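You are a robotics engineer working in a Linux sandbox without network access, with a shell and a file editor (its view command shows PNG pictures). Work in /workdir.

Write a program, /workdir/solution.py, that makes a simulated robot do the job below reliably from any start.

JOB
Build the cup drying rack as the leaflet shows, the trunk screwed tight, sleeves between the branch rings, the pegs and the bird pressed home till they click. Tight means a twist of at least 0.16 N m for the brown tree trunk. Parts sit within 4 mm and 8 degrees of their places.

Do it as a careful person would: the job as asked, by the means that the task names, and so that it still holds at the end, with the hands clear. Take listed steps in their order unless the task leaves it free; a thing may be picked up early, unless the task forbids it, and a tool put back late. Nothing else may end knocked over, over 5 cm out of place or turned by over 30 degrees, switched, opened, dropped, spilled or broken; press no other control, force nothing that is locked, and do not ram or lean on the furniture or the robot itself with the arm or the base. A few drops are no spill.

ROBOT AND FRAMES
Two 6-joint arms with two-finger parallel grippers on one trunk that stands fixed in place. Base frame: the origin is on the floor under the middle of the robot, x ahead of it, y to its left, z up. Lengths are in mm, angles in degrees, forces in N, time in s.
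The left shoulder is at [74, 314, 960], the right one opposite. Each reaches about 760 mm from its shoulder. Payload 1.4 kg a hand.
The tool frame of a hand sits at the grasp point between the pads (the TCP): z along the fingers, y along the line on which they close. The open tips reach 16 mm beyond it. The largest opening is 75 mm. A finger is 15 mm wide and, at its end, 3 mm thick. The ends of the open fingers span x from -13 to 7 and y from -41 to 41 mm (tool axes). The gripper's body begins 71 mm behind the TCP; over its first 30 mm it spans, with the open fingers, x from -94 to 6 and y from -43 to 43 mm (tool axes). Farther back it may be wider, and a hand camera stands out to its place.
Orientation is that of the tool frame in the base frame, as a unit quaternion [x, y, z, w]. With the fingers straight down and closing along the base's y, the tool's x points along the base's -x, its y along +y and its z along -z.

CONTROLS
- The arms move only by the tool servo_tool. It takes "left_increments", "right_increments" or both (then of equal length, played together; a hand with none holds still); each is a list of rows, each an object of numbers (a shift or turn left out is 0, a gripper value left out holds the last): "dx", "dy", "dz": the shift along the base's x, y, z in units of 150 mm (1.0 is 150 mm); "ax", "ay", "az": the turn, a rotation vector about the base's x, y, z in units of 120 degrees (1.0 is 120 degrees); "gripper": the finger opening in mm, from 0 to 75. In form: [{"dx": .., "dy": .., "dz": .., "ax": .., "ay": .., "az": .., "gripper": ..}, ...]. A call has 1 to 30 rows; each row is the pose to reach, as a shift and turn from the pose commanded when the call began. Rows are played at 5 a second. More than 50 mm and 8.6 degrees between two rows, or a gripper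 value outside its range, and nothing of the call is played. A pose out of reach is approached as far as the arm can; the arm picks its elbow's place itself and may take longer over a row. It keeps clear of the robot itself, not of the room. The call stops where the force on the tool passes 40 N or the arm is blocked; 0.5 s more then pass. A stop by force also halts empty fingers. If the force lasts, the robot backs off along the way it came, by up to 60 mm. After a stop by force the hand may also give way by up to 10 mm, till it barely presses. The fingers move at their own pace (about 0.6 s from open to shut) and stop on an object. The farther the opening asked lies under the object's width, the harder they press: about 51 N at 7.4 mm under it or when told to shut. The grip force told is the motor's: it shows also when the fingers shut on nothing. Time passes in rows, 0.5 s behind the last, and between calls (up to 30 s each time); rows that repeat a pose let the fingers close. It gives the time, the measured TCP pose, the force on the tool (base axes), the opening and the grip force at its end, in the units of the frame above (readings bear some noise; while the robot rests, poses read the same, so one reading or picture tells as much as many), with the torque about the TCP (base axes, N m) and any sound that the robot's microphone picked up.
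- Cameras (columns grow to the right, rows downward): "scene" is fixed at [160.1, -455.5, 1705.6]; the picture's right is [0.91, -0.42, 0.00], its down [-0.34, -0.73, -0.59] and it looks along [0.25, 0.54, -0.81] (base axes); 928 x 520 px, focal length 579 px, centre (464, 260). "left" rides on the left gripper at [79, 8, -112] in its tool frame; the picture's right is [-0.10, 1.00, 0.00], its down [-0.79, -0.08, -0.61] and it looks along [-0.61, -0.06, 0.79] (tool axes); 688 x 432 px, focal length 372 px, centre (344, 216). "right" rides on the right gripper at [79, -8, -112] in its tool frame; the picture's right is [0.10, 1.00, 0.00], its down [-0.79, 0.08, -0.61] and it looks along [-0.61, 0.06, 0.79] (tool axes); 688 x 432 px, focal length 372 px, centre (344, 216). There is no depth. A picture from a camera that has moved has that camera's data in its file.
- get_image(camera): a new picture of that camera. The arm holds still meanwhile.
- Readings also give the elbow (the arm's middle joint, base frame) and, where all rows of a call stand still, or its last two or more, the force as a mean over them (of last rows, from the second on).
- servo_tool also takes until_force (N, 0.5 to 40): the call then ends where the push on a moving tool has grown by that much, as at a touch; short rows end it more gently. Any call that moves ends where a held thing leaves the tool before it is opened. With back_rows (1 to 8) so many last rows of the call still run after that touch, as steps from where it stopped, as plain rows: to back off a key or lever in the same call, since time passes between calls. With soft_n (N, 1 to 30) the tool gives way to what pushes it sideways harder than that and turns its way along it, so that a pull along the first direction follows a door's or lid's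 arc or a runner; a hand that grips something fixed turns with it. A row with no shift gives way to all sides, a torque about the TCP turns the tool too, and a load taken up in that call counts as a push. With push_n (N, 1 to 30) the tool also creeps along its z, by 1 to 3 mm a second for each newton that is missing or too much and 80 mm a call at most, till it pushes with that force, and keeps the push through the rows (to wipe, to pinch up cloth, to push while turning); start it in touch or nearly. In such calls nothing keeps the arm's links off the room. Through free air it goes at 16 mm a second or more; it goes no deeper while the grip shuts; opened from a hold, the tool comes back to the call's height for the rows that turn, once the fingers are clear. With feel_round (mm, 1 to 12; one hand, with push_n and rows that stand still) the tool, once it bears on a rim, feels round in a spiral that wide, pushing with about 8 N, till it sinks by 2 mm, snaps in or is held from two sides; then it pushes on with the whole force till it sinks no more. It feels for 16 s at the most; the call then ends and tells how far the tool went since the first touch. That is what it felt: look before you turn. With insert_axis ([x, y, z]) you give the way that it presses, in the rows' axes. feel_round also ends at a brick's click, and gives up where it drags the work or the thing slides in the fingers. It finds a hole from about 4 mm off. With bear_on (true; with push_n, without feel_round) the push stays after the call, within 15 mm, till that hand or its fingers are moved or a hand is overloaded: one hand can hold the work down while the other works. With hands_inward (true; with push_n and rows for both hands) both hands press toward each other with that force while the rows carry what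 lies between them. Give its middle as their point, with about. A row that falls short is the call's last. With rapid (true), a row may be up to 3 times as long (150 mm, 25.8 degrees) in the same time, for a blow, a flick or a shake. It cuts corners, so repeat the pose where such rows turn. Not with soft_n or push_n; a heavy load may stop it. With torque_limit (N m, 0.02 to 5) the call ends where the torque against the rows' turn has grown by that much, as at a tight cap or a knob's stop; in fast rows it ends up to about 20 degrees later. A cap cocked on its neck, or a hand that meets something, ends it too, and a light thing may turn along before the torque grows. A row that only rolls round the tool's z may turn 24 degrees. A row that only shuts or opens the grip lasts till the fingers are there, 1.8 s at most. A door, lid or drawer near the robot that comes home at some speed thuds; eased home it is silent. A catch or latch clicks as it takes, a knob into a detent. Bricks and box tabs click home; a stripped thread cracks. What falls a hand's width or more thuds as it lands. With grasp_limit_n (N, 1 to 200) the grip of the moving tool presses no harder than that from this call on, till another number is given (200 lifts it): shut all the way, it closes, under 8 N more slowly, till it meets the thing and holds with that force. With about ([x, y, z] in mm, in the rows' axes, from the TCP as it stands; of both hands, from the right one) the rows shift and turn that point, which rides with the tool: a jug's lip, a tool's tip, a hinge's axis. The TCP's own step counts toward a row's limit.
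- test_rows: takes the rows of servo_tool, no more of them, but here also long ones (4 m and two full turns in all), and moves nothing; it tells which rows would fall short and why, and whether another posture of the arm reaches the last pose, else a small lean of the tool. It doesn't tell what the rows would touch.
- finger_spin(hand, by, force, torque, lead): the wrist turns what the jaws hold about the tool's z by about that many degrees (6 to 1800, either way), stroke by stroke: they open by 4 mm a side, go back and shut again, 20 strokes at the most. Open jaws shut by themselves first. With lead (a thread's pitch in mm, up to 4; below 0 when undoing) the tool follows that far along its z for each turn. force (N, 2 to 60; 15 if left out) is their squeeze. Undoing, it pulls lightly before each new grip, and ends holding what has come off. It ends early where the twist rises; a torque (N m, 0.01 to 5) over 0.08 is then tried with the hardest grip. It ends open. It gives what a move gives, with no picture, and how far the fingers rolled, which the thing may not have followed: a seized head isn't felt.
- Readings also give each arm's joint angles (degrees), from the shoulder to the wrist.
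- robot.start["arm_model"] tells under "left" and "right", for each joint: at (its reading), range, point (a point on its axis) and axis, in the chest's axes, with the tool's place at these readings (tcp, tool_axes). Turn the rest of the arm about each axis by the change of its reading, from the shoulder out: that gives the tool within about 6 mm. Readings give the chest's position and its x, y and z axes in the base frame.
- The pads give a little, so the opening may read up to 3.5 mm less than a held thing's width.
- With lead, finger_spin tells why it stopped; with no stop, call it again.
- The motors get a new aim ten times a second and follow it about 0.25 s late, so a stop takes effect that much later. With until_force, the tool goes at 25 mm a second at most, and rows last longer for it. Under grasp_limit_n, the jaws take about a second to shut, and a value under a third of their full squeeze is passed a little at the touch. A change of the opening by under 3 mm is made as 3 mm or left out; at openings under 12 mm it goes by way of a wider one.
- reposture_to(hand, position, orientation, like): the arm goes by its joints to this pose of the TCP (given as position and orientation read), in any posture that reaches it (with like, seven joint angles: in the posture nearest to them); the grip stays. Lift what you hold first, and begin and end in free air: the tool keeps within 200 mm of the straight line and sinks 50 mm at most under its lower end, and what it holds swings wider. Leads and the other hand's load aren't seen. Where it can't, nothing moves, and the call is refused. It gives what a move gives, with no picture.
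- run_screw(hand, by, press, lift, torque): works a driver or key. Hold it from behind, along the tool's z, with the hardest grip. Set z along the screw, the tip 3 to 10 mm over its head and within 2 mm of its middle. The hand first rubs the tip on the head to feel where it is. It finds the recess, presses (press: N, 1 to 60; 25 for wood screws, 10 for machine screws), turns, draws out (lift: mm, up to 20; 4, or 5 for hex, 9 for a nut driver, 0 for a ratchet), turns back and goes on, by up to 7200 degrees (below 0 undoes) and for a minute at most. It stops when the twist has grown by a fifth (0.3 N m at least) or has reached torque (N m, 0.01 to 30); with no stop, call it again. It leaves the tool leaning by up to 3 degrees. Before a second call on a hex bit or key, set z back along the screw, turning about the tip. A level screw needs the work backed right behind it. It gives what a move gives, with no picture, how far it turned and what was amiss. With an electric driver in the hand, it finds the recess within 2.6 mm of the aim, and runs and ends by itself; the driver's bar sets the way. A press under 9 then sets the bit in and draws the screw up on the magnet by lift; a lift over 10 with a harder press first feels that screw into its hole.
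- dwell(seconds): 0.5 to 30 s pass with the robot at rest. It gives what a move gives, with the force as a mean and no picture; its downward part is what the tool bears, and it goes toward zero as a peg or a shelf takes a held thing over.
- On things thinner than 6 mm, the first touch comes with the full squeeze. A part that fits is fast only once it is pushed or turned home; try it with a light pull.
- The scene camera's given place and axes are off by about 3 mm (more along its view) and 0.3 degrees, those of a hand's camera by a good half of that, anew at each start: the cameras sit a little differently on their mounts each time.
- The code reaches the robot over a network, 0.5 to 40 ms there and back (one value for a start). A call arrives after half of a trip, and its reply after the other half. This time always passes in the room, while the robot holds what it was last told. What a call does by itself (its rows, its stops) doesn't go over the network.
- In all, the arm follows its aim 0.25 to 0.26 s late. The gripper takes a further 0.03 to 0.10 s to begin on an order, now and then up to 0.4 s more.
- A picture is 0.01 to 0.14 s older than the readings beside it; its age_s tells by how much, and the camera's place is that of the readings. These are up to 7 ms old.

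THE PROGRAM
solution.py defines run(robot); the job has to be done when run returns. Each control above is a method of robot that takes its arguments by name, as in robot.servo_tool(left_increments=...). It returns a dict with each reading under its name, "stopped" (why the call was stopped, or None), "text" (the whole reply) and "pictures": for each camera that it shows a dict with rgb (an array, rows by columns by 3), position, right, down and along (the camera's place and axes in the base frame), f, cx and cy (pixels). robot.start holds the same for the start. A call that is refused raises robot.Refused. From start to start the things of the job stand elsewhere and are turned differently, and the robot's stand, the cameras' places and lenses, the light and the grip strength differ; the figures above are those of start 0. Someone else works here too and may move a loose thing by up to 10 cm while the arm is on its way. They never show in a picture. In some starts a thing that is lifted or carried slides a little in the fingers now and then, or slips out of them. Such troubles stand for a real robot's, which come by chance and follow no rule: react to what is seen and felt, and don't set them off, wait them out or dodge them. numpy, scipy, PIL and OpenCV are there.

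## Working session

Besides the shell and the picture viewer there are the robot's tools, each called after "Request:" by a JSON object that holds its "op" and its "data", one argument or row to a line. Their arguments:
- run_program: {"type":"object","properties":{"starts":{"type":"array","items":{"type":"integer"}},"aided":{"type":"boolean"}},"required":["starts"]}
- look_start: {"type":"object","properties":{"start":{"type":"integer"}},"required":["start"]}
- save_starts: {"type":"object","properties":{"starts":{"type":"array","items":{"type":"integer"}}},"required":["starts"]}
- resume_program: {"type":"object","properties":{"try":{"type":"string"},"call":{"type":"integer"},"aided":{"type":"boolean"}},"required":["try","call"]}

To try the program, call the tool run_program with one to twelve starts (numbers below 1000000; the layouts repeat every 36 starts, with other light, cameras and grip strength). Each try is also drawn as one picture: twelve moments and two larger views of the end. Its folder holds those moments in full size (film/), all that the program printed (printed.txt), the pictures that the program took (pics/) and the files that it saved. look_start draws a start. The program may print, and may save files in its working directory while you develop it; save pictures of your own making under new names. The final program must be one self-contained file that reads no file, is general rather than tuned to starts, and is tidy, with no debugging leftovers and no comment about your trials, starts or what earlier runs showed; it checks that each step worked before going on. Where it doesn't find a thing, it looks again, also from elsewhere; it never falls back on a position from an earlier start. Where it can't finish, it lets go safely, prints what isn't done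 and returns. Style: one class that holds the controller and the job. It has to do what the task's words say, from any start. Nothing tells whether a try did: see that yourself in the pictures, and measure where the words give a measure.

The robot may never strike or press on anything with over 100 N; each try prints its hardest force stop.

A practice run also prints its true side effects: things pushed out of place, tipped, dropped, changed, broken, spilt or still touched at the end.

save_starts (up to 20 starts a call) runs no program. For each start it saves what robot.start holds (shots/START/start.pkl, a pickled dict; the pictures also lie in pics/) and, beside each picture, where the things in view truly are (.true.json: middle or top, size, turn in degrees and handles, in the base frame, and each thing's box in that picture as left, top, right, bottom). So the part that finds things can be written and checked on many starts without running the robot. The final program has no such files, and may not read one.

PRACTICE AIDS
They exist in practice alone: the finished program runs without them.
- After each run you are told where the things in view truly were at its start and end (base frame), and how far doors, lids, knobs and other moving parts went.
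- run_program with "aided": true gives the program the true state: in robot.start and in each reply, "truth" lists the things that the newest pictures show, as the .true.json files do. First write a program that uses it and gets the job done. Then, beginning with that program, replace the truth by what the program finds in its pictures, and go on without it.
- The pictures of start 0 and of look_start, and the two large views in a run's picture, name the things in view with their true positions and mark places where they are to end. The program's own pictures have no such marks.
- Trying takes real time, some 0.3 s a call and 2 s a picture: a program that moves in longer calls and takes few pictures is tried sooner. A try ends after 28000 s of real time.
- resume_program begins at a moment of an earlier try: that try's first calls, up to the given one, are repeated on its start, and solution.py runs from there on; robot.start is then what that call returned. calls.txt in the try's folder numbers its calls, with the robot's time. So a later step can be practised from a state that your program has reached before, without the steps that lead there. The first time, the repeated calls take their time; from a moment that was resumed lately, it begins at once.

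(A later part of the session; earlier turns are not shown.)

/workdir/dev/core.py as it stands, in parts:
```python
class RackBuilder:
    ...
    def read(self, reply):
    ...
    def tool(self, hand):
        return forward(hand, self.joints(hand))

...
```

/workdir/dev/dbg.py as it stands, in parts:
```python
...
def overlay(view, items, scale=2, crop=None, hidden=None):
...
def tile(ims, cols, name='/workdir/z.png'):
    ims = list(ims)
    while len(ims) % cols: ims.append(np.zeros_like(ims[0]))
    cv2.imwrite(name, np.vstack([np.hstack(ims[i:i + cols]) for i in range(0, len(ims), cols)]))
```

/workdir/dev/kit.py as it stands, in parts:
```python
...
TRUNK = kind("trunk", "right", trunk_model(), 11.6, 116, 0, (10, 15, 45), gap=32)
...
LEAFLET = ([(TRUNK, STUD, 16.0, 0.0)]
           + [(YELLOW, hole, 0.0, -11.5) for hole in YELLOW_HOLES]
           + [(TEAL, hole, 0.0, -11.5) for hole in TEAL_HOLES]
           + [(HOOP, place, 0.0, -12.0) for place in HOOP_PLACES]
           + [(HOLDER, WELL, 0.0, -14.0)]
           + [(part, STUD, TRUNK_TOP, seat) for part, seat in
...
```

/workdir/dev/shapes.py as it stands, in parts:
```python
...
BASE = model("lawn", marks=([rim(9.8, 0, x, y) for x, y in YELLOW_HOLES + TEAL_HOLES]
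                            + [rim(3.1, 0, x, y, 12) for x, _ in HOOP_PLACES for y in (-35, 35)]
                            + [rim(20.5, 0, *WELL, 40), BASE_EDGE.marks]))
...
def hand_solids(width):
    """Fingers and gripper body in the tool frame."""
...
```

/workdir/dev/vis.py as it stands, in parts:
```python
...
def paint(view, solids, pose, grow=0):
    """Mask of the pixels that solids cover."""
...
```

```bash
cd /workdir; cat dev/geo.py dev/shapes.py dev/kit.py
```

```text
"""Builds the cup drying rack with two soft arms, guided by the cameras on the hands."""
from types import SimpleNamespace

import cv2
import numpy as np
from scipy.optimize import least_squares
from scipy.spatial import ConvexHull, cKDTree
from scipy.spatial.transform import Rotation

# ---------------------------------------------------------------- rigid motions (mm, degrees)

X, Y, Z = np.eye(3)


def shift(x=0.0, y=0.0, z=0.0):
    """Translation; the arguments may be arrays."""
    x, y, z = np.broadcast_arrays(x, y, z)
    pose = np.tile(np.eye(4), x.shape + (1, 1))
    pose[..., :3, 3] = np.stack([x, y, z], -1)
    return pose


def turn(axis, angle):
    """Rotation about the x (0), y (1) or z (2) axis; the angle may be an array."""
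    angle = np.radians(angle)
    i, j = (axis + 1) % 3, (axis + 2) % 3
    pose = np.tile(np.eye(4), np.shape(angle) + (1, 1))
    pose[..., i, i] = pose[..., j, j] = np.cos(angle)
    pose[..., j, i] = np.sin(angle)
    pose[..., i, j] = -np.sin(angle)
    return pose


def to_pose(vector):
    """Pose from a shift and a rotation vector."""
    vector = np.asarray(vector, float)
    pose = shift(*np.moveaxis(vector[..., :3], -1, 0))
    pose[..., :3, :3] = Rotation.from_rotvec(vector[..., 3:], degrees=True).as_matrix()
    return pose


def to_vector(pose):
    spin = Rotation.from_matrix(pose[..., :3, :3]).as_rotvec(degrees=True)
    return np.concatenate([pose[..., :3, 3], spin], -1)


def apply(pose, points):
    points = np.asarray(points, float)
    if points.ndim == 1:
        return pose[..., :3, :3] @ points + pose[..., :3, 3]
    return points @ np.swapaxes(pose[..., :3, :3], -1, -2) + pose[..., None, :3, 3]


inv = np.linalg.inv
norm = np.linalg.norm


def wrap(angle, period=360.0):
    return (angle + period / 2) % period - period / 2


def yaw_of(pose):
    return np.degrees(np.arctan2(pose[..., 1, 0], pose[..., 0, 0]))


def lean_of(pose):
    return np.degrees(np.arccos(np.clip(pose[..., 2, 2], -1, 1)))


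def upright(pose):
    """The pose with its lean taken out."""
    return shift(*pose[:3, 3]) @ turn(2, yaw_of(pose))


def hand_down(yaw, tilt=0.0):
    """Fingers down, the camera behind them as seen along the yaw, the tips tilted ahead."""
    return turn(2, yaw) @ turn(1, 180.0 - np.asarray(tilt, float))


def between(first, last, fractions):
    """Poses on the straight way from one pose to another."""
    fractions = np.asarray(fractions, float)[:, None]
    step = to_vector(inv(first) @ last)
    return first @ to_pose(fractions * step)


# ---------------------------------------------------------------- the arms

HANDS = ("left", "right")
ARM_FOOT = {"left": np.array([60.0, 300.0, 960.0]), "right": np.array([60.0, -300.0, 960.0])}
SHOULDER, UPPER_ARM, FOREARM, FOREARM_BEND, WRIST = 20.0, 264.0, 252.24, 13.76, 74.0
TCP_OFFSET = np.array([44.0, 0.0, 166.3])
JOINT_LOW = np.array([-148.0, -88.0, 20.0, -88.0, -88.0, -118.0])
JOINT_HIGH = np.array([148.0, 118.0, 175.0, 88.0, 88.0, 118.0])


def forward(hand, joints):
    """Tool pose for joint angles: swing, shoulder, elbow, wrist pitch, wrist yaw, roll."""
    swing, shoulder, elbow, pitch, yaw, roll = np.moveaxis(np.asarray(joints, float), -1, 0)
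    return (shift(*ARM_FOOT[hand]) @ turn(2, swing) @ shift(SHOULDER)
            @ turn(1, shoulder) @ shift(z=UPPER_ARM)
            @ turn(1, elbow - FOREARM_BEND) @ shift(z=FOREARM)
            @ turn(1, pitch + FOREARM_BEND) @ shift(z=WRIST)
            @ turn(0, yaw) @ turn(2, roll) @ shift(*TCP_OFFSET))


def inverse(hand, pose):
    """Joint angles for a tool pose; beyond the reach the elbow angle falls under its limit."""
    wrist = apply(pose, -TCP_OFFSET) - ARM_FOOT[hand]
    swing = np.degrees(np.arctan2(wrist[..., 1], wrist[..., 0]))
    rot = (turn(2, -swing) @ pose)[..., :3, :3]
    yaw = -np.arcsin(np.clip(rot[..., 1, 2], -1, 1))
    total = np.arctan2(rot[..., 0, 2], rot[..., 2, 2]) % (2 * np.pi)
    roll = np.arctan2(rot[..., 1, 0], rot[..., 1, 1])
    out = np.hypot(wrist[..., 0], wrist[..., 1]) - SHOULDER - WRIST * np.sin(total)
    up = wrist[..., 2] - WRIST * np.cos(total)
    cosine = (out ** 2 + up ** 2 - UPPER_ARM ** 2 - FOREARM ** 2) / (2 * UPPER_ARM * FOREARM)
    bend = np.arccos(np.clip(cosine, -1, 1)) - np.maximum(cosine - 1, 0)
    shoulder = np.arctan2(out, up) - np.arctan2(FOREARM * np.sin(bend), UPPER_ARM + FOREARM * np.cos(bend))
    shoulder, bend, total, yaw, roll = map(np.degrees, (shoulder, bend, total, yaw, roll))
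    elbow = bend + FOREARM_BEND
    return np.stack([swing, shoulder, elbow, total - shoulder - elbow, yaw, roll], -1)


def joint_room(joints):
    """Degrees left to the nearest joint limit."""
    return np.minimum(joints - JOINT_LOW, JOINT_HIGH - joints).min(-1)


def jacobian(hand, joints, point=(0.0, 0.0, 0.0)):
    """Shift (mm) and turn (degrees) of a point of the tool per degree of each joint."""
    poses = forward(hand, np.vstack([joints, joints + 0.01 * np.eye(6)]))
    places = apply(poses, point)
    spins = to_vector(poses[1:] @ inv(poses[0]))[:, 3:]
    return np.hstack([places[1:] - places[0], spins]).T / 0.01


def stepped(hand, first, last, length, angle, least=1):
    """Joint angles on the way from first to last, in steps that shift and turn the tool by no more than that."""
    poses = forward(hand, np.linspace(first, last, 5))
    steps = to_vector(inv(poses[:-1]) @ poses[1:])
    count = 4 * max(norm(steps[:, :3], axis=1).max() / length, norm(steps[:, 3:], axis=1).max() / angle)
    return np.linspace(first, last, max(least, int(np.ceil(count))) + 1)[1:]


def raised(hand, joints, height, pull):
    """Joint angles with the tool higher and drawn in towards the arm's foot."""
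    pose = forward(hand, joints)
    inward = ARM_FOOT[hand][:2] - pose[:2, 3]
    return inverse(hand, shift(*(pull * inward / norm(inward)), height) @ pose)


# ---------------------------------------------------------------- shapes, as unions of convex solids

def circle(radius, z=0.0, x=0.0, y=0.0, count=36):
    angle = np.arange(count) * 2 * np.pi / count
    return np.column_stack([x + radius * np.cos(angle), y + radius * np.sin(angle), np.full(count, float(z))])


def lathe(*profile):
    """Convex solid of revolution from (height, radius) pairs."""
    return np.vstack([circle(radius, z) for z, radius in profile])


def ball(centre, radius, count=140):
    k = np.arange(count) + 0.5
    z = 1 - 2 * k / count
    ring = np.sqrt(1 - z * z)
    return np.asarray(centre) + 1.012 * np.asarray(radius) * np.column_stack(
        [ring * np.cos(2.39996 * k), ring * np.sin(2.39996 * k), z])


def wire(points, radius):
    return [np.vstack([ball(a, radius, 90), ball(b, radius, 90)]) for a, b in zip(points, points[1:])]


def box(xs, ys, zs):
    return np.array([(x, y, z) for x in xs for y in ys for z in zs], float)


def rim(radius, z=0.0, x=0.0, y=0.0, count=20):
    """Edge of a hole: points, and directions that lead from the material into the hole."""
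    return np.hstack([circle(radius, z, x, y, count), -circle(1.0, count=count)])


def ledge(first, last, outward, count):
    return np.hstack([np.linspace(first, last, count), np.tile(outward, (count, 1))])


def cloud(solids, cell=4.0):
    """Points all over the skins of solids."""
    points = [np.empty((0, 3))]
    for solid in solids:
        ends = solid[ConvexHull(solid).simplices]
        points.append(np.linspace(ends[:, 0], ends[:, 1], 24).reshape(-1, 3))
    points = np.vstack(points)
    return points[np.unique(np.round(points / cell), axis=0, return_index=True)[1]]


def model(colour, solids=(), marks=()):
    return SimpleNamespace(colour=colour, solids=list(solids), marks=np.vstack([np.empty((0, 6)), *marks]),
                           points=cloud(solids))


def peg_model(colour, length, pin=11.0, pin_r=3.6, collar_r=7.3, collar=2.5, r=5.95, planted=False):
    solids = [lathe((pin, collar_r), (pin + collar, collar_r)), np.vstack([circle(r, pin), ball((0, 0, length - r), r)])]
    return model(colour, solids + ([] if planted else [lathe((0, pin_r - 0.8), (1.2, pin_r), (pin, pin_r))]))


def trunk_model(foot_r=14.0, grip=14.0, cone_r=10.6, shoulder=80.0, r=5.8, top=172.0):
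    return model("brown", [lathe((0, foot_r), (grip, foot_r), (shoulder, cone_r)),
                           lathe((shoulder, r), (top - 1.5, r), (top, r - 1.5))])


def ring_model(colour, reach, elbow=0.75, hub_r=14.0, hub=12.2, root_z=5.5, elbow_z=9.5, tip_z=22.5, r=3.05, tip_r=4.0, hole=6.3):
    solids = [lathe((0, hub_r), (hub, hub_r))]
    for angle in (45, 135, 225, 315):
        path = apply(turn(2, angle), [(hub_r - 1, 0, root_z), (elbow * reach, 0, elbow_z), (reach, 0, tip_z)])
        solids += wire(path, r) + [ball(path[-1], tip_r)]
    return model(colour, solids, [rim(hole, hub)])


def tube_model(colour, r, height, hole):
    return model(colour, [lathe((0, r), (height, r))], [rim(hole, height, count=30)])


def hoop_model(planted=False, r=3.15, bend=18.0, top=62.0, half=6.0, length=11.0, low=54.3, high=70.7, edge=2.7):
    angle = np.radians(np.arange(0, 91, 22.5))
    side = [(0, 35, 11.5 + r)] + [(0, 35 - bend + bend * np.cos(a), top - bend + bend * np.sin(a)) for a in angle]
    path = np.array(side + [(0, -y, z) for _, y, z in side[::-1]])
    low, high = np.array([-half, -length, low]), np.array([half, length, high])
    block = np.vstack([box(*zip(low + cut, high - cut)) for cut in edge * (1 - np.eye(3))])
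    pins = [lathe((0, 1.7), (1.5, 2.7), (14, 2.7)) + (0, y, 0) for y in (-35, 35)]
    return model("white", wire(path, r) + [block] + ([] if planted else pins))


def bird_model():
    tail = apply(shift(7, 0, 20.5) @ turn(1, -18), box((0, 12.6), (-2.9, 2.9), (-2, 2)))
    return model("red", [np.vstack([lathe((0, 11), (14, 11)), ball((0, 0, 15.5), 11.4, 300)]),
                         ball((-5.2, 0, 28.2), 7.1), tail])


def posed(shape, pose):
    """The same shape, described in another frame."""
    marks = np.hstack([apply(pose, shape.marks[:, :3]), shape.marks[:, 3:] @ pose[:3, :3].T])
    return SimpleNamespace(colour=shape.colour, solids=[apply(pose, solid) for solid in shape.solids], marks=marks,
                           points=apply(pose, shape.points))


# The base: origin in the middle of its top, x towards the pegs.
BASE_HALF = np.array([133.0, 88.0])
STUD, WELL = (14.0, 36.0), (14.0, -48.0)
YELLOW_HOLES, TEAL_HOLES = ([(x, y) for y in (-60.0, -20.0, 20.0, 60.0)] for x in (70.0, 112.0))
HOOP_PLACES = [(x, 0.0) for x in (-31.0, -58.0, -85.0, -112.0)]
BASE_EDGE = model("lawn", marks=([ledge((-124, 85 * s, 0), (124, 85 * s, 0), (0, s, 0), 50) for s in (-1, 1)]
                                 + [ledge((130 * s, -79, 0), (130 * s, 79, 0), (s, 0, 0), 34) for s in (-1, 1)]))
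BASE = model("lawn", marks=([rim(9.8, 0, x, y) for x, y in YELLOW_HOLES + TEAL_HOLES]
                            + [rim(3.1, 0, x, y, 12) for x, _ in HOOP_PLACES for y in (-35, 35)]
                            + [rim(20.5, 0, *WELL, 40), BASE_EDGE.marks]))

# A finger's cross sections: z, x from, x to, inner and outer y beyond half the opening.
FINGER = np.array([(16, -6, 6, 0, 3), (0, -17, 7, 0, 6), (-30, -45, 7.5, 1, 14), (-55, -92, 8, 2, 27),
                   (-68, -94, 8, 2, 27)], float)


def hand_solids(width):
    """Fingers and gripper body in the tool frame."""
    solids = [box((-94, 9), (-45, 45), (-95, -62))]
    for side in (-1, 1):
        cuts = [box(xs, side * (width / 2 + ys), (z,)) for z, xs, ys in zip(FINGER[:, 0], FINGER[:, 1:3], FINGER[:, 3:])]
        solids += [np.vstack(pair) for pair in zip(cuts, cuts[1:])]
    return solids


CAMERA_AT = {"left": np.array([87.0, 9.0, -123.0]), "right": np.array([87.0, -9.0, -123.0])}


def hand_distance(hand, width, points):
    """Distance of points, given in the tool frame, from the fingers, the gripper, the wrist and the camera."""
    x, y, z = np.moveaxis(points, -1, 0)

    def beyond(value, low, high):
        return np.maximum(np.maximum(low - value, value - high), 0)

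    back, front, inner, outer = (np.interp(-z, -FINGER[:, 0], FINGER[:, k]) for k in range(1, 5))
    finger = ((0.7 * np.maximum(back - x, 0) + np.maximum(x - front, 0)) ** 2
              + beyond(np.abs(y) - width / 2, inner, outer) ** 2 + beyond(z, -68, 16) ** 2)
    body = beyond(x, -94, 8) ** 2 + beyond(y, -43, 43) ** 2 + beyond(z, -101, -66) ** 2
    wrist = beyond(np.hypot(x + 44, y), 0, 36) ** 2 + beyond(z, -275, -101) ** 2
    rod = np.sqrt(beyond(x, -20, 87) ** 2 + y ** 2 + (z + 124) ** 2) - 12
    camera = norm(points - CAMERA_AT[hand], axis=-1) - 21
    return np.minimum(np.sqrt(np.minimum(np.minimum(finger, body), wrist)), np.minimum(rod, camera))


# ---------------------------------------------------------------- the kit and the leaflet

TABLE, TRAY_FLOOR, BASE_TOP = 745.0, 749.0, 765.0
TRAYS = {"left": ("purple", np.array([150.0, 110.0])), "right": ("black", np.array([150.0, 120.0]))}
TRUNK_TOP = 172.0


def kind(name, hand, shape, thick, pinch, depth, tilts, *, standing=None, floor=TRAY_FLOOR, period=5, gap=16.0,
         snaps=False, sides=None):
    """A sort of part and how it is handled.

    thick is its width between the pads, which hold it pinch above its foot and depth beyond the TCP; gap is the
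    further opening on the way to it. tilts are the least, best and greatest tilt of the hand, and sides the yaws of
    the hand that fit its faces. It looks the same after a turn by period, and like standing where it stands.
    """
    return SimpleNamespace(name=name, hand=hand, shape=shape, thick=thick, pinch=pinch, depth=depth, tilts=tilts,
                           standing=standing or shape, floor=floor, period=period, gap=gap, snaps=snaps, sides=sides)


TRUNK = kind("trunk", "right", trunk_model(), 11.6, 116, 0, (10, 15, 45), gap=32)
YELLOW = kind("yellow peg", "left", peg_model("yellow", 61), 11.9, 47, 0, (10, 22, 45), snaps=True,
              standing=peg_model("yellow", 61, planted=True))
TEAL = kind("teal peg", "left", peg_model("teal", 106), 11.9, 86, 0, (10, 20, 45), snaps=True,
            standing=peg_model("teal", 106, planted=True))
HOOP = kind("hoop", "left", hoop_model(), 12, 64, 0, (0, 12, 25), standing=hoop_model(planted=True), period=180,
            sides=(90, 270))
HOLDER = kind("holder", "right", tube_model("blue", 20, 52, 17), 40, 40, 3, (0, 15, 45))
GREEN, ORANGE, PINK = (kind(colour + " ring", "right", ring_model(colour, reach), 28, 10.5, 10.5, (0, 15, 40), period=90)
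                       for colour, reach in (("green", 48), ("orange", 39), ("pink", 31)))
SLEEVE = kind("sleeve", "right", tube_model("brown", 11, 20, 6.3), 22, 14, 9, (0, 15, 40))
BIRD = kind("bird", "right", bird_model(), 22.4, 13, 6, (0, 15, 40), period=360, snaps=True)

# Each step: the part, its place on the base, the height at which it enters and the height at which it sits.
LEAFLET = ([(TRUNK, STUD, 16.0, 0.0)]
           + [(YELLOW, hole, 0.0, -11.5) for hole in YELLOW_HOLES]
           + [(TEAL, hole, 0.0, -11.5) for hole in TEAL_HOLES]
           + [(HOOP, place, 0.0, -12.0) for place in HOOP_PLACES]
           + [(HOLDER, WELL, 0.0, -14.0)]
           + [(part, STUD, TRUNK_TOP, seat) for part, seat in
              ((GREEN, 80.0), (SLEEVE, 92.0), (ORANGE, 112.0), (SLEEVE, 124.0), (PINK, 144.0), (BIRD, 156.0))])

FRICTION_LAG = np.array([0.35, 1.45, 0.7, 1.25, 1.1, 0.7])  # degrees by which each joint trails its aim
STIFFNESS = np.array([80.0, 80.0, 80.0, 10.0, 10.0, 10.0])  # N m per radian
SHOULDER_ONLY = np.eye(6)[1]
STAND_FRONT, STAND_TOP = 152.0, 868.0  # the plate that carries the arms


def yield_under(hand, joints, point, force, twist=0.0):
    """How far the joints' aims must lead for the tool to exert a force at a point and a twist about the vertical."""
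    slopes = jacobian(hand, joints, point)
    return np.degrees((np.degrees(slopes[:3].T @ force) / 1000 + slopes[5] * twist) / STIFFNESS)
```

```bash
cd /workdir; cat dev/vis.py dev/dbg.py dev/harness.py dev/L.py
```

```text
# ---------------------------------------------------------------- pictures

# hue, half width of the hue band (degrees), least saturation
COLOURS = {"lawn": (90, 22, 0.22), "yellow": (48, 11, 0.50), "teal": (178, 24, 0.40), "green": (118, 20, 0.40),
           "orange": (29, 13, 0.55), "brown": (32, 14, 0.52), "pink": (338, 20, 0.22), "red": (2, 14, 0.55),
           "blue": (211, 16, 0.45), "purple": (274, 24, 0.25)}


SWELL = 0.4


def ramp(value, low, high):
    return np.clip((value - low) / (high - low), 0, 1)


def likeness(rgb, colour):
    """How much each pixel of a float picture looks like a named colour, from 0 to 1."""
    hue, saturation, value = np.moveaxis(cv2.cvtColor(rgb, cv2.COLOR_RGB2HSV), -1, 0)
    if colour == "white":
        return ramp(saturation, 0.50, 0.35) * ramp(value, 35, 60)
    if colour == "black":
        return ramp(value / np.percentile(value, 92), 0.36, 0.26)
    middle, width, least = COLOURS[colour]
    return (ramp(np.abs(wrap(hue - middle)), width + 4, width - 4)
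            * ramp(saturation, least - 0.08, least + 0.08) * ramp(value, 22, 42))


def make_view(picture, pose):
    rgb = cv2.GaussianBlur(np.asarray(picture["rgb"], np.float32), (0, 0), 0.7)
    return SimpleNamespace(rgb=rgb, pose=pose, f=picture["f"], centre=np.array([picture["cx"], picture["cy"]]) - 0.5,
                           hidden=np.zeros(rgb.shape[:2], np.uint8))


def pixels(view, seen):
    """Pixels of points that are given in the camera's frame."""
    return view.centre + view.f * seen[..., :2] / np.maximum(seen[..., 2:], 5.0)


def project(view, points):
    return pixels(view, apply(inv(view.pose), points))


def on_level(view, pixel, z):
    """Where the rays through pixels meet the level at height z."""
    pixel = np.asarray(pixel, float)
    ray = np.concatenate([(pixel - view.centre) / view.f, np.ones(pixel.shape[:-1] + (1,))], -1) @ view.pose[:3, :3].T
    return view.pose[:3, 3] + ray * (z - view.pose[2, 3]) / np.minimum(ray[..., 2:], -1e-3)


def paint(view, solids, pose, grow=0):
    """Mask of the pixels that solids cover."""
    mask = np.zeros(view.rgb.shape[:2], np.uint8)
    to_camera = inv(view.pose) @ pose
    for solid in solids:
        seen = apply(to_camera, solid)
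        if seen[:, 2].max() > 10:
            cv2.fillConvexPoly(mask, cv2.convexHull(np.round(8 * pixels(view, seen)).astype(np.int32)), 1, shift=3)
    return cv2.dilate(mask, np.ones((2 * grow + 1, 2 * grow + 1), np.uint8)) if grow else mask


def pick_out(mask, pixel, outside):
    col, row = np.round(pixel).astype(int).T
    inside = (col >= 2) & (row >= 2) & (col < mask.shape[1] - 2) & (row < mask.shape[0] - 2)
    return np.where(inside, mask[np.where(inside, row, 0), np.where(inside, col, 0)], outside)


def outline(view, shape, pose, hidden, most=None):
    """The visible edges of a shape: points in its own frame, and their outward directions in the picture."""
    to_camera = inv(view.pose) @ pose
    points, normals = [np.empty((0, 3))], [np.empty((0, 2))]
    for solid in shape.solids:
        seen = apply(to_camera, solid)
        if seen[:, 2].min() < 15:
            continue
        flat = pixels(view, seen)
        hull = cv2.convexHull(flat.astype(np.float32), returnPoints=False).ravel()
        following = np.roll(hull, -1)
        side = flat[following] - flat[hull]
        length = norm(side, axis=1) + 1e-9
        ends = np.cumsum(length)
        along = np.arange(1.0, ends[-1], max(2.5, ends[-1] / 200))
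        k = np.searchsorted(ends, along)
        part = (1 - (ends[k] - along) / length[k])[:, None]
        points.append(solid[hull[k]] * (1 - part) + solid[following[k]] * part)
        normals.append(np.column_stack([side[k, 1], -side[k, 0]]) / length[k, None])
    points, normals = np.vstack(points), np.vstack(normals)
    if shape.solids:
        free = pick_out(paint(view, shape.solids, pose), pixels(view, apply(to_camera, points)) + 2.2 * normals, 1) == 0
        points, normals = points[free], normals[free]
    if len(shape.marks):
        spots, ways = shape.marks[:, :3], shape.marks[:, 3:]
        flat = pixels(view, apply(to_camera, spots))
        side = pixels(view, apply(to_camera, spots + 0.1 * np.cross(Z, ways))) - flat
        across = np.column_stack([side[:, 1], -side[:, 0]]) / (norm(side, axis=1, keepdims=True) + 1e-9)
        across *= np.sign(((pixels(view, apply(to_camera, spots + 0.1 * ways)) - flat) * across).sum(1))[:, None]
        points, normals = np.vstack([points, spots]), np.vstack([normals, across])
    if hidden is None:
        return points[::1 + len(points) // most], normals[::1 + len(points) // most]
    seen = apply(to_camera, points)
    free = (pick_out(hidden, pixels(view, seen), 1) == 0) & (seen[:, 2] > 15)
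    return points[free], normals[free]


def find_edges(view, flat, normals, reach, colour, keep=4):
    """The likeliest edges of a colour along each normal: their offsets in pixels and their weights."""
    steps = np.arange(-reach - 3, reach + 3.01, 0.5)
    grid = (flat[:, None] + steps[None, :, None] * normals[:, None]).astype(np.float32)
    side = np.column_stack([normals[:, 1], -normals[:, 0]]).astype(np.float32)[:, None]
    rgb = sum(cv2.remap(view.rgb, grid + k * side, None, cv2.INTER_LINEAR, borderMode=cv2.BORDER_REPLICATE)
              for k in (-1, 0, 1)) / 3
    like = likeness(rgb, colour)
    change = norm(rgb[:, 4:] - rgb[:, :-4], axis=-1)
    before, here, after = change[:, 3:-5], change[:, 4:-4], change[:, 5:-3]
    contrast = here / (rgb[:, 6:-6].mean(-1) + 25)
    inner, outer = np.maximum(like[:, 1:-11], like[:, 3:-9]), like[:, 11:-1]
    if colour == "white":  # white takes on the tint of what is near it
        pale = rgb.min(-1) / (rgb.max(-1) + 5)
        inner, outer = np.maximum(inner, ramp(pale[:, 2:-10] - pale[:, 10:-2], 0.05, 0.15)), 0.0
    weight = ((here >= before) & (here > after)) * contrast ** 2 / (contrast ** 2 + 0.09 ** 2) * inner
    weight *= 1 - 0.5 * outer
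    offset = steps[6:-6] + 0.25 * (before - after) / np.minimum(before - 2 * here + after, -1e-6)
    best = np.argsort(-weight, axis=1)[:, :keep]
    return np.take_along_axis(offset, best, 1), np.take_along_axis(weight, best, 1)


def spread(shifts, turns, frame=np.eye(4)):
    """Doubt about a pose, as a factor of its covariance: standard shifts along and turns about the axes of a frame."""
    factor = np.zeros((6, 6))
    factor[:3, :3], factor[3:, 3:] = frame[:3, :3] * shifts, frame[:3, :3] * turns
    factor[:3, 3:] = np.cross(frame[:3, 3], np.radians(factor[3:, 3:]).T).T
    return factor


def summed(*doubts):
    both = np.hstack(doubts)
    return np.linalg.cholesky(both @ both.T + 1e-9 * np.eye(6))


def fit(view, shape, pose, doubt, hidden=None, draws=1500):
    """Moves a shape, within the doubt about its pose, till its outline lies on the picture's edges.

    Gives the pose, the share of the outline that found an edge, the number of such points and the doubt left.
    """
    hidden = view.hidden if hidden is None else hidden
    result = SimpleNamespace(pose=pose, share=0.0, count=0, doubt=doubt, swell=0.0)
    doubt = np.column_stack([doubt, np.zeros(6)])  # the last unknown is how far blur swells the outline
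    state, size = np.zeros(doubt.shape[1]), doubt.shape[1]
    for stage, widths in enumerate(((2.0, 1.5), (1.5, 1.0, 0.8), (0.8, 0.6, 0.6))):
        now = pose @ to_pose(doubt @ state)
        points, normals = outline(view, shape, now, hidden)
        if len(points) < 12:
            return result
        nearby = inv(view.pose) @ pose @ to_pose((state + 0.01 * np.vstack([np.zeros(size), np.eye(size)])) @ doubt.T)
        flats = pixels(view, apply(nearby, points))
        slope = ((flats[1:] - flats[0]) * normals).sum(-1).T / 0.01
        range_px = np.median(norm(slope, axis=1))
        reach = int(np.clip(3 * range_px, 4, 30)) if stage == 0 else 4
        slope[:, -1] = SWELL
        offset, weight = find_edges(view, flats[0] + SWELL * state[-1] * normals, normals, reach, shape.colour, 6 if stage == 0 else 3)
        step = np.zeros(size)
        if stage == 0 and range_px > 0.7:
            some = slice(None, None, 1 + len(points) // 160)
            scale, dice = 1.2, np.random.default_rng(0)
            for width in (max(1.5, range_px / 3), max(1.2, range_px / 7)):
                trials = step + scale * dice.standard_normal((draws, size))
                trials[0] = step
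                miss = (trials @ slope[some].T)[..., None] - offset[some]
                score = (weight[some] * np.exp(-0.5 * (miss / width) ** 2)).max(-1).mean(-1)
                step, scale = trials[np.argmax(score - 0.004 * (trials ** 2).sum(1))], 0.35
        for width in widths:
            miss = offset - (slope @ step)[:, None]
            trust = weight * np.exp(-0.25 * (miss / width) ** 2)
            best = np.arange(len(miss)), trust.argmax(1)
            weights = trust[best] * min(1.0, 150 / len(points))
            normal = slope.T @ (slope * weights[:, None]) + np.eye(size)
            step = np.linalg.solve(normal, slope.T @ (weights * offset[best]) - state)
        state = state + step
    found = (weight * (np.abs(offset - (slope @ step)[:, None]) < 1.2)).max(1) > 0.3
    return SimpleNamespace(pose=pose @ to_pose(doubt @ state), share=found.mean(), count=int(found.sum()),
                           doubt=doubt[:, :-1] @ np.linalg.cholesky(inv(normal)[:-1, :-1]), swell=SWELL * state[-1])


def proposals(view, shape, rests, wanted, count):
    """Poses at which a shape may rest: its outline is slid over the parts of the picture that have its colour.

    rests are the ways of resting, as poses over the origin; wanted tells which places count.
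    """
    like = likeness(view.rgb, shape.colour) * (view.hidden == 0)
    soft = cv2.GaussianBlur(view.rgb, (0, 0), 0.8)
    level = soft.mean(-1, keepdims=True) + 25
    slopes = [cv2.Sobel(soft, cv2.CV_32F, 1 - k, k) / (4 * level) for k in (0, 1)]
    edges = np.stack([norm(np.cos(a) * slopes[0] + np.sin(a) * slopes[1], axis=-1) for a in np.arange(8) * np.pi / 8])
    edges = np.where(view.hidden, 0.3, edges ** 2 / (edges ** 2 + 0.12 ** 2)).astype(np.float32)
    like = np.where(view.hidden, 1.0, like).astype(np.float32)
    size = np.array(like.shape[::-1])
    slides = np.stack(np.meshgrid(*[np.arange(-24, 25, 2)] * 2), -1).reshape(-1, 2)
    cells = cv2.resize(like * (view.hidden == 0), tuple(size // 40), interpolation=cv2.INTER_AREA)
    middle, found = shape.points.mean(0), []
    for cell in np.argwhere(cells > 0.02):
        seed = (cell[::-1] + 0.5) * size / (size // 40)
        for rest in rests:
            centre = apply(rest, middle)
            places = on_level(view, seed + slides, centre[2]) - centre
            if not wanted(places[len(slides) // 2] + centre):
                continue
            pose = shift(*places[len(slides) // 2]) @ rest
            points, normals = outline(view, shape, pose, None, 70)
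            if len(points) < 20:
                continue
            flat = project(view, apply(pose, points))
            way = np.round(np.arctan2(normals[:, 1], normals[:, 0]) * 8 / np.pi).astype(int) % 8
            on, within, without = (np.round(flat + k * normals + slides[:, None]).astype(int) for k in (0, -2.5, 3))
            inside = ((on > 3) & (on < size - 4)).all(-1)
            on, within, without = (np.clip(spots, 0, size - 1) for spots in (on, within, without))
            score = edges[way, on[..., 1], on[..., 0]] * like[within[..., 1], within[..., 0]]
            if shape.colour != "white":
                score *= 1 - 0.5 * like[without[..., 1], without[..., 0]]
            score = np.where(inside, score, 0.15).mean(1)
            found.append((score.max(), shift(*places[score.argmax()]) @ rest))
    chosen = []
    for score, pose in sorted(found, key=lambda entry: -entry[0]):
        if score > 0.25 and len(chosen) < count and all(
                norm(to_vector(inv(pose) @ other) * (1, 1, 1, 0.3, 0.3, 0.3)) > 8 for other in chosen):
            chosen.append(pose)
    return chosen


def top_down(view, values, z, xs, ys):
    """A map of picture values on the level z; 0 where that is hidden or out of view."""
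    grid = np.stack([*np.meshgrid(xs, ys), np.full((len(ys), len(xs)), z)], -1)
    flat = project(view, grid).astype(np.float32)
    return cv2.remap(np.where(view.hidden, 0, values).astype(np.float32), flat, None, cv2.INTER_LINEAR)


def best_rectangle(chart, xs, ys, half, yaws):
    """The place and yaw at which a rectangle covers the largest sum of a map."""
    cell, best = xs[1] - xs[0], (-np.inf, None)
    span = np.arange(-int(norm(half) / cell) - 1, int(norm(half) / cell) + 2) * cell
    grid = np.stack([*np.meshgrid(span, span), np.zeros((len(span),) * 2)], -1)
    for yaw in yaws:
        inside = ramp(half - np.abs(apply(turn(2, -yaw), grid)[..., :2]), -cell / 2, cell / 2).prod(-1)
        _, score, _, (col, row) = cv2.minMaxLoc(cv2.filter2D(chart, -1, inside, borderType=cv2.BORDER_CONSTANT))
        if score > best[0]:
            best = score, shift(xs[col], ys[row]) @ turn(2, yaw)
    return best[0] * cell ** 2 / (4 * half.prod()), best[1]


np.set_printoptions(precision=2, suppress=True, linewidth=200)
def overlay(view, items, scale=2, crop=None, hidden=None):
    im = cv2.resize(np.clip(view.rgb, 0, 255).astype('u1')[:, :, ::-1], None, fx=scale, fy=scale, interpolation=cv2.INTER_CUBIC).copy()
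    allp = []
    for shape, pose in items:
        P, N = outline(view, shape, pose, view.hidden if hidden is None else hidden)
        if not len(P): continue
        f = project(view, apply(pose, P)); allp.append(f)
        o, w = find_edges(view, f, N, 3, shape.colour, 3)
        ok = (w * (abs(o) < 1.2)).max(1) > .3
        for u, k in zip((f + .5) * scale, ok):
            cv2.circle(im, (int(u[0]), int(u[1])), 1 if scale > 2 else 0, (255, 0, 255) if k else (0, 0, 255), -1)
    if crop and allp:
        c = (np.vstack(allp).min(0) + np.vstack(allp).max(0)) / 2 * scale
        im = cv2.getRectSubPix(im, crop, (float(int(c[0])), float(int(c[1]))))
    return im
def tile(ims, cols, name='/workdir/z.png'):
    ims = list(ims)
    while len(ims) % cols: ims.append(np.zeros_like(ims[0]))
    cv2.imwrite(name, np.vstack([np.hstack(ims[i:i + cols]) for i in range(0, len(ims), cols)]))


import pickle, os, glob, time, traceback, io
class Counted:
    def __init__(self, robot, n=0):
        self._r, self.n, self.start, self.Refused = robot, n, robot.start, robot.Refused
    def __getattr__(self, name):
        f = getattr(self._r, name)
        def call(*a, **k):
            self.n += 1
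            return f(*a, **k)
        return call
ALLK = {s[0].name: s[0] for s in LEAFLET}
class P_(pickle.Pickler):
    def persistent_id(self, o): return o.name if isinstance(o, SimpleNamespace) and hasattr(o, 'pinch') and hasattr(o, 'tilts') else None
class U_(pickle.Unpickler):
    def persistent_load(self, n): return ALLK[n]
T0 = time.time(); LOGF = []; META = []
def _note(self, *a):
    if not LOGF: LOGF.append(open('log.txt', 'w'))
    print('%4d' % self.robot.n, *a, file=LOGF[0], flush=True)
def _keep(self, v):
    v.n = self.robot.n; META.append({**{k: x for k, x in vars(v).items() if k not in ('rgb', 'hidden')}, 'width': self.arms[v.hand].width, 'base': self.base, 'grasp': self.held and self.held.grasp, 'kind': self.held and self.held.kind.name, 'seated': [(p.kind.name, p.seat) for p in self.seated]})
    pickle.dump(META, open('meta.pkl', 'wb'))
def _show(self, v, items):
    cv2.imwrite('o%04d.jpg' % v.n, overlay(v, items, 1))
def _checkpoint(self, tag):
    d = {k: v for k, v in self.__dict__.items() if k not in ('robot', 'reply', 'view', 'items', 'items2')}
    P_(open(f'state_{self.robot.n}.pkl', 'wb')).dump(d); self.note('CHECKPOINT', tag, 't=%.0f' % (time.time() - T0))
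RackBuilder.note, RackBuilder.keep, RackBuilder.show, RackBuilder.checkpoint, RackBuilder.stop = _note, _keep, _show, _checkpoint, 99
def restore(robot, folder, n):
    B = RackBuilder.__new__(RackBuilder); B.__dict__.update(U_(open(f'/workdir/runs/{folder}/state_{n}.pkl', 'rb')).load())
    B.robot = Counted(robot, n); B.read(robot.start); return B
def guarded(B, f):
    try: f()
    except Exception as e:
        B.note('CRASH', traceback.format_exc()[-900:]); print('CRASH', B.robot.n, repr(e))
    print('seated', len(B.seated), 'calls', B.robot.n, 'real %.0f' % (time.time() - T0))
import pickle,glob,time,sys
exec(''.join(open(f'/workdir/dev/{n}.py').read() for n in ('geo','shapes','vis','dbg')))
def views(folder):
    V=pickle.load(open(glob.glob(f'/workdir/runs/{folder}/views.pkl')[0],'rb'))
    for v in V: v.rgb=v.rgb.astype('f4')
    return V
def bgr(v,s=1): return cv2.resize(np.clip(v.rgb,0,255).astype('u1')[:,:,::-1],None,fx=s,fy=s,interpolation=cv2.INTER_AREA)
```

```bash
cd /workdir; ls runs | tail -20; sed -n 1,400p runs/025_start11/log.txt | cut -c1-220 | awk '$1>=52' | head -90; ls runs/025_start11 | head -80 | tr '\n' ' '
```

```text
012_start4
013_start4
014_start4
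015_start4
016_start4
017_start4
018_start4
019_start4
020_start4
021_start4
022_start4
023_start4
024_start10
024_start11
024_start16
024_start17
024_start3
024_start33
025_start11
025_start16
  52   seen 0.98/199 [ 4.6  0.  -1.4 -0.6 -0.3 -0. ]
  55   grip 10.6 off [-1.  -0.6 -2.2  0.1 -0.2  0. ] moved [0.8 0.2 1.1]
  58   lifted held 1.00/129 wide 1.00/128 by [ 0.8  1.4  0.7  0.3 -0.6 -0. ] sw 0.6
  58   enter margin 21.9 [46. 34. 84. 28.  1.  1.]
  60     at [ 4.1 36.3 36.9] lean 1.4 held 0.91/117 wide 0.90/114 by [ 0.1 -0.4  0.2 -0.2 -0.2 -0.1] sw 0.4 base 1.00/141 by [ 4.8  1.8  2.4  0.2 -0.3  0.4]
  63     at [14.3 36.6 24.8] lean 0.4 held 0.84/109 wide 0.84/108 by [-0.1 -0.1  0.1 -0.1 -0.1  0. ] sw 0.4 base 1.00/142 by [-0.5 -0.7 -0.8  0.   0.2 -0.1]
  65       lined up in 2 [-0.5 -0.2  0.1] from 2.7
  66     at [17.8 38.  25.8] lean 1.2 held 0.81/105 wide 0.84/109 by [-0.1 -0.1  0.1 -0.1 -0.1  0.1] sw 0.4 base 1.00/127 by [-0.1 -2.1  0.4 -0.1  0.  -0.3]
  69       lined up in 3 [-0.1  0.3  0.1] from 1.9
  70       dropped [13.2 35.7 13.8]
  72     at [13.7 35.3 14.5] lean 0.3 held 0.81/105 wide 0.81/105 by [-0.1  0.1  0.2  0.1 -0.1 -0. ] sw 0.4 base 1.00/165 by [-1.   0.5 -0.7 -0.1  0.1  0.1]
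  72   MISS trunk 0
  76     at [11.7 34.7 21.1] lean 0.2 held 0.85/110 wide 0.84/108 by [-0.1 -0.1  0.1 -0.  -0.   0. ] sw 0.4 base 1.00/159 by [ 1.9  0.5  0.8  0.1 -0.2 -0.3]
  81       lined up in 5 [0.2 0.7 0.1] from 4.3
  82     at [16.3 37.1 22.1] lean 0.6 held 0.81/105 wide 0.79/101 by [ 0.  -0.2  0.1 -0.1 -0.1  0. ] sw 0.3 base 1.00/145 by [-0.7 -1.6  0.2 -0.1 -0.   0. ]
  84       lined up in 2 [-0.1  0.4 -0.1] from 1.1
  85       dropped [12.7 36.4 14. ]
  87     at [13.8 35.7 14.6] lean 0.4 held 0.76/99 wide 0.76/97 by [ 0.1  0.1  0.1  0.  -0.1 -0.1] sw 0.3 base 1.00/166 by [-1.4  1.  -0.8 -0.1  0.1  0.3]
  87   MISS trunk 1
  91     at [11.7 35.4 18.9] lean 0.1 held 0.84/109 wide 0.82/105 by [-0.  -0.1  0.  -0.  -0.1 -0. ] sw 0.3 base 1.00/162 by [ 1.9  0.7  1.  -0.  -0.2 -0.1]
  97       lined up in 6 [-0.3  0.2  0.1] from 2.2
  98       dropped [12.4 35.7 14.1]
 100     at [13.5 36.5 14.8] lean 0.2 held 0.75/97 wide 0.76/97 by [ 0.   0.   0.1 -0.  -0.1 -0. ] sw 0.3 base 1.00/167 by [-1.5 -0.8 -1.  -0.   0.1  0. ]
 100   MISS trunk 2
 104     at [11.6 35.  20.1] lean 0.1 held 0.81/104 wide 0.80/103 by [-0.1 -0.1  0.1 -0.1 -0.1 -0.1] sw 0.3 base 1.00/160 by [ 0.9  0.5  0.   0.1 -0.  -0.2]
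 108       lined up in 4 [ 0.3  0.  -0.1] from 5.2
 109     at [17.1 37.5 21.9] lean 1.0 held 0.80/103 wide 0.80/102 by [ 0.  -0.1  0.1 -0.1 -0.1 -0.1] sw 0.3 base 1.00/141 by [ 0.2 -1.4  0.7 -0.  -0.1 -0. ]
 110       lined up in 1 [ 0.1 -0.1  0.2] from 1.5
 111       dropped [14.7 36.4 13.6]
 113     at [15.4 35.8 14. ] lean 0.1 held 0.72/92 wide 0.75/96 by [ 0.   0.1  0.1  0.  -0.1 -0. ] sw 0.3 base 1.00/164 by [-1.1  0.9 -0.7  0.   0.1  0.1]
 113   MISS trunk 3
 117     at [14.5 35.2 24.7] lean 0.4 held 0.78/101 wide 0.77/99 by [-0.1 -0.1  0.  -0.  -0.  -0. ] sw 0.3 base 1.00/146 by [ 0.5 -0.3 -0.2  0.   0.1 -0.3]
 119       lined up in 2 [ 0.3  0.1 -0.1] from 0.9
 120       dropped [11.2 36.8 15.4]
 122     at [15.7 37.  15.5] lean 2.7 held 0.79/101 wide 0.87/112 SLID by [ 4.2  0.5  0.2  0.3 -3.3 -0.1] sw 0.1 base 1.00/168 by [-0.5  1.  -0.2 -0.  -0.   0.4]
 122   MISS trunk 4
 126     at [13.6 34.7 22.6] lean 0.2 held 0.95/123 wide 0.94/122 by [-0.1  0.   0.2  0.  -0.1 -0. ] sw 0.2 base 1.00/167 by [ 1.1  1.   0.2  0.  -0.   0.2]
 129       lined up in 3 [-0.5  0.4  0.1] from 5.2
 130     at [19.1 36.  24.2] lean 1.1 held 0.88/114 wide 0.87/112 by [-0.3 -0.1  0.1 -0.1  0.   0. ] sw 0.1 base 1.00/150 by [ 0.  -0.6  0.6 -0.  -0.1 -0.2]
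 130       lined up in 0 [-0.   0.2 -0.1] from 0.2
 131       dropped [16.1 35.4 15.2]
 133     at [17.2 36.  15.8] lean 0.5 held 0.91/118 wide 0.92/119 by [ 0.4  0.1  0.1  0.  -0.3 -0.1] sw 0.1 base 1.00/171 by [-1.3 -0.6 -0.7  0.   0.1  0.1]
 133   MISS trunk 5
 137     at [11.9 35.2 18.2] lean 0.2 held 0.95/122 wide 0.95/122 by [ 0.1  0.1  0.   0.  -0.1 -0. ] sw 0.0 base 1.00/170 by [ 2.   0.8  1.2 -0.  -0.2  0.1]
 138       lined up in 1 [-0.2  0.   0.2] from 2.9
 139     at [16.1 35.1 18.8] lean 0.6 held 0.92/119 wide 0.91/118 by [ 0.3 -0.   0.1 -0.  -0.2 -0. ] sw 0.1 base 1.00/168 by [-0.9 -0.5 -0.3  0.   0.1 -0.2]
 144       lined up in 5 [ 0.5 -0.4 -0. ] from 1.1
 145       dropped [14.3 35.7 15.2]
 147     at [15.  36.3 15.9] lean 0.5 held 0.94/122 wide 0.93/120 by [ 0.1  0.   0.   0.  -0.1  0. ] sw 0.0 base 1.00/173 by [-1.1 -0.7 -0.9 -0.   0.1  0.1]
 147   MISS trunk 6
 151     at [14.3 34.4 22.6] lean 0.2 held 0.97/126 wide 0.97/126 by [ 0.2 -0.   0.1  0.  -0.2 -0. ] sw 0.1 base 1.00/168 by [ 1.2  1.8  0.   0.  -0.   0.1]
 152       lined up in 1 [-0.3  0.3 -0. ] from 3.6
 153     at [16.7 37.8 23.2] lean 0.9 held 0.95/122 wide 0.93/120 by [-0.  -0.1  0.  -0.  -0.1 -0. ] sw 0.0 base 1.00/161 by [-0.2 -0.9  0.4 -0.  -0.  -0.2]
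 153       lined up in 0 [ 0.2 -0.5 -0.2] from 0.5
 154       dropped [13.1 37.4 15.9]
 156     at [13.8 37.8 16.2] lean 0.8 held 0.93/121 wide 0.93/121 by [-0.   0.1  0.   0.  -0.   0. ] sw 0.0 base 1.00/169 by [-0.9 -0.8 -0.4 -0.   0.   0.1]
 156   MISS trunk 7
 160     at [12.2 33.8 19.8] lean 0.1 held 1.00/130 wide 0.98/130 by [-0.   0.1  0.   0.1 -0.1  0. ] sw 0.0 base 1.00/168 by [ 1.   2.   0.1  0.  -0.  -0.1]
 168       lined up in 8 [-0.5  0.1  0. ] from 2.2
 169       dropped [10.3 35.8 16.6]
 171     at [11.  37.9 16.6] lean 0.9 held 0.96/125 wide 0.95/122 by [ 0.1 -0.   0.  -0.  -0.1 -0. ] sw -0.0 base 1.00/170 by [-0.7 -2.  -0.2 -0.1  0.   0.1]
 171   MISS trunk 8
 175     at [13.5 34.5 20.9] lean 0.1 held 0.98/127 wide 0.98/126 by [ 0.  -0.   0.   0.  -0.1  0. ] sw -0.0 base 1.00/169 by [ 1.4  1.7  0.9  0.  -0.2  0.1]
 182       lined up in 7 [ 0.5  0.3 -0. ] from 6.0
 183     at [19.7 38.9 22.2] lean 1.3 held 0.89/117 wide 0.91/118 by [ 0.  -0.1  0.1 -0.1 -0.  -0. ] sw 0.0 base 1.00/158 by [-0.9 -2.7 -0.1 -0.   0.1 -0.4]
 184       lined up in 1 [-0.2 -0.3 -0.1] from 2.8
 185     at [19.8 36.  22.4] lean 1.2 held 0.95/124 wide 0.94/121 by [-0.   0.1  0.1  0.  -0.1  0. ] sw 0.0 base 1.00/161 by [ 0.3  0.3  0.1  0.  -0.  -0. ]
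 185       lined up in 0 [-0.1  0.1 -0.1] from 0.1
 186       dropped [17.5 36.5 15.5]
 188     at [18.3 36.2 16. ] lean 0.6 held 0.93/121 wide 0.94/120 by [ 0.   0.1 -0.   0.  -0.   0. ] sw -0.0 base 1.00/172 by [-1.2  0.2 -0.6 -0.1  0.1  0.3]
 188   MISS trunk 9
 189 CRASH Traceback (most recent call last):
  File "solution.py", line 1373, in guarded
    try: f()
         ~^^
  File "solution.py", line 1313, in build
    self.install(LEAFLET[len(self.seated)])
    ~~~~~~~~~~~~^^^^^^^^^^^^^^^^^^^^^^^^^^^
  File "solution.py", line 1286, in install
    goal = self.enter(step)
  File "solution.py", line 1197, in enter
    raise RuntimeError(f"the {sort.name} would not go in")
RuntimeError: the trunk would not go in
calls.txt film film.png log.txt meta.pkl o0003.jpg o0014.jpg o0024.jpg o0026.jpg o0028.jpg o0031.jpg o0033.jpg o0035.jpg o0037.jpg o0049.jpg o0052.jpg o0058.jpg o0060.jpg o0063.jpg o0066.jpg o0072.jpg o0076.jpg o0082.jpg o0087.jpg o0091.jpg o0100.jpg o0104.jpg o0109.jpg o0113.jpg o0117.jpg o0122.jpg o0126.jpg o0130.jpg o0133.jpg o0137.jpg o0139.jpg o0147.jpg o0151.jpg o0153.jpg o0156.jpg o0160.jpg o0171.jpg o0175.jpg o0183.jpg o0185.jpg o0188.jpg pics printed.txt solution.py state_35.pkl state_49.pkl 
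```

```bash
cd /workdir; ls runs/025_start11/pics | head -70 | tr '\n' ' '; cat runs/025_start11/calls.txt | sed -n 58,75p | cut -c1-200; cat > dev/M.py <<'EOF'
import pickle,glob,time,sys,json
exec(''.join(open(f'/workdir/dev/{n}.py').read() for n in ('geo','shapes','vis','kit','dbg')))
ALLK = {s[0].name: s[0] for s in LEAFLET}
def mviews(folder):
    M=pickle.load(open(f'/workdir/runs/{folder}/meta.pkl','rb'))
    files=sorted(f for f in glob.glob(f'/workdir/runs/{folder}/pics/*.png') if not os.path.basename(f).startswith('000'))
    files=files[-len(M):]
    out={}
    for m,f in zip(M,files):
        v=SimpleNamespace(**m); v.file=f; out[v.n]=v
    return out
import os
def ld(v):
    v.raw=cv2.imread(v.file)[:,:,::-1]
    v.rgb=cv2.GaussianBlur(v.raw.astype('f4'),(0,0),0.7); v.hidden=np.zeros(v.rgb.shape[:2],'u1'); v.hidden=paint(v,hand_solids(v.width),v.tool,5); return v
def bgr(v,s=1): return cv2.resize(np.clip(v.rgb,0,255).astype('u1')[:,:,::-1],None,fx=s,fy=s,interpolation=cv2.INTER_AREA)
EOF
python3 - <<'EOF'
exec(open('/workdir/dev/M.py').read())
V=mviews('025_start11'); print([(n,v.file[-14:]) for n,v in V.items()])
ims=[]
for n in (58,72,133,188):
    v=ld(V[n]); ims.append(overlay(v,[(TRUNK.shape,v.tool@v.grasp),(BASE,v.base)],3,None)[200:1100,500:1500])
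tile([cv2.resize(i,None,fx=.7,fy=.7,interpolation=cv2.INTER_AREA) for i in ims],2)
EOF
```

```text
000_left.json 000_left.png 000_right.json 000_right.png 000_scene.json 000_scene.png 004_left.json 004_left.png 006_left.json 006_left.png 009_left.json 009_left.png 011_left.json 011_left.png 013_left.json 013_left.png 018_right.json 018_right.png 020_right.json 020_right.png 023_right.json 023_right.png 025_right.json 025_right.png 028_right.json 028_right.png 030_right.json 030_right.png 033_right.json 033_right.png 036_right.json 036_right.png 040_left.json 040_left.png 043_left.json 043_left.png 045_left.json 045_left.png 048_left.json 048_left.png 051_left.json 051_left.png 064_left.json 064_left.png 068_right.json 068_right.png 075_right.json 075_right.png 078_right.json 078_right.png 081_right.json 081_right.png 084_right.json 084_right.png 091_right.json 091_right.png 096_right.json 096_right.png 103_right.json 103_right.png 109_right.json 109_right.png 113_right.json 113_right.png 123_right.json 123_right.png 128_right.json 128_right.png 133_right.json 133_right.png 58 137.8 s get_image
59 142.9 s servo_tool
60 142.9 s get_image
61 144.5 s servo_tool
62 146.0 s servo_tool
63 146.0 s get_image
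64 147.9 s servo_tool
65 149.4 s servo_tool
66 149.4 s get_image
67 151.2 s servo_tool
68 152.8 s servo_tool
69 154.3 s servo_tool
70 156.6 s servo_tool
71 158.2 s servo_tool
72 158.2 s get_image
73 159.6 s servo_tool
74 160.9 s servo_tool
75 162.3 s servo_tool
[(3, 's/004_left.png'), (5, 's/006_left.png'), (7, 's/009_left.png'), (9, 's/011_left.png'), (11, 's/013_left.png'), (14, '/018_right.png'), (16, '/020_right.png'), (18, '/023_right.png'), (20, '/025_right.png'), (22, '/028_right.png'), (24, '/030_right.png'), (26, '/033_right.png'), (28, '/036_right.png'), (31, 's/040_left.png'), (33, 's/043_left.png'), (35, 's/045_left.png'), (37, 's/048_left.png'), (39, 's/051_left.png'), (49, 's/064_left.png'), (52, '/068_right.png'), (58, '/075_right.png'), (60, '/078_right.png'), (63, '/081_right.png'), (66, '/084_right.png'), (72, '/091_right.png'), (76, '/096_right.png'), (82, '/103_right.png'), (87, '/109_right.png'), (91, '/113_right.png'), (100, '/123_right.png'), (104, '/128_right.png'), (109, '/133_right.png'), (113, '/138_right.png'), (117, '/142_right.png'), (122, '/148_right.png'), (126, '/152_right.png'), (130, '/156_right.png'), (133, '/160_right.png'), (137, '/164_right.png'), (139, '/166_right.png'), (147, '/175_right.png'), (151, '/179_right.png'), (153, '/181_right.png'), (156, '/185_right.png'), (160, '/189_right.png'), (171, '/201_right.png'), (175, '/205_right.png'), (183, '/214_right.png'), (185, '/216_right.png'), (188, '/219_right.png')]
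```

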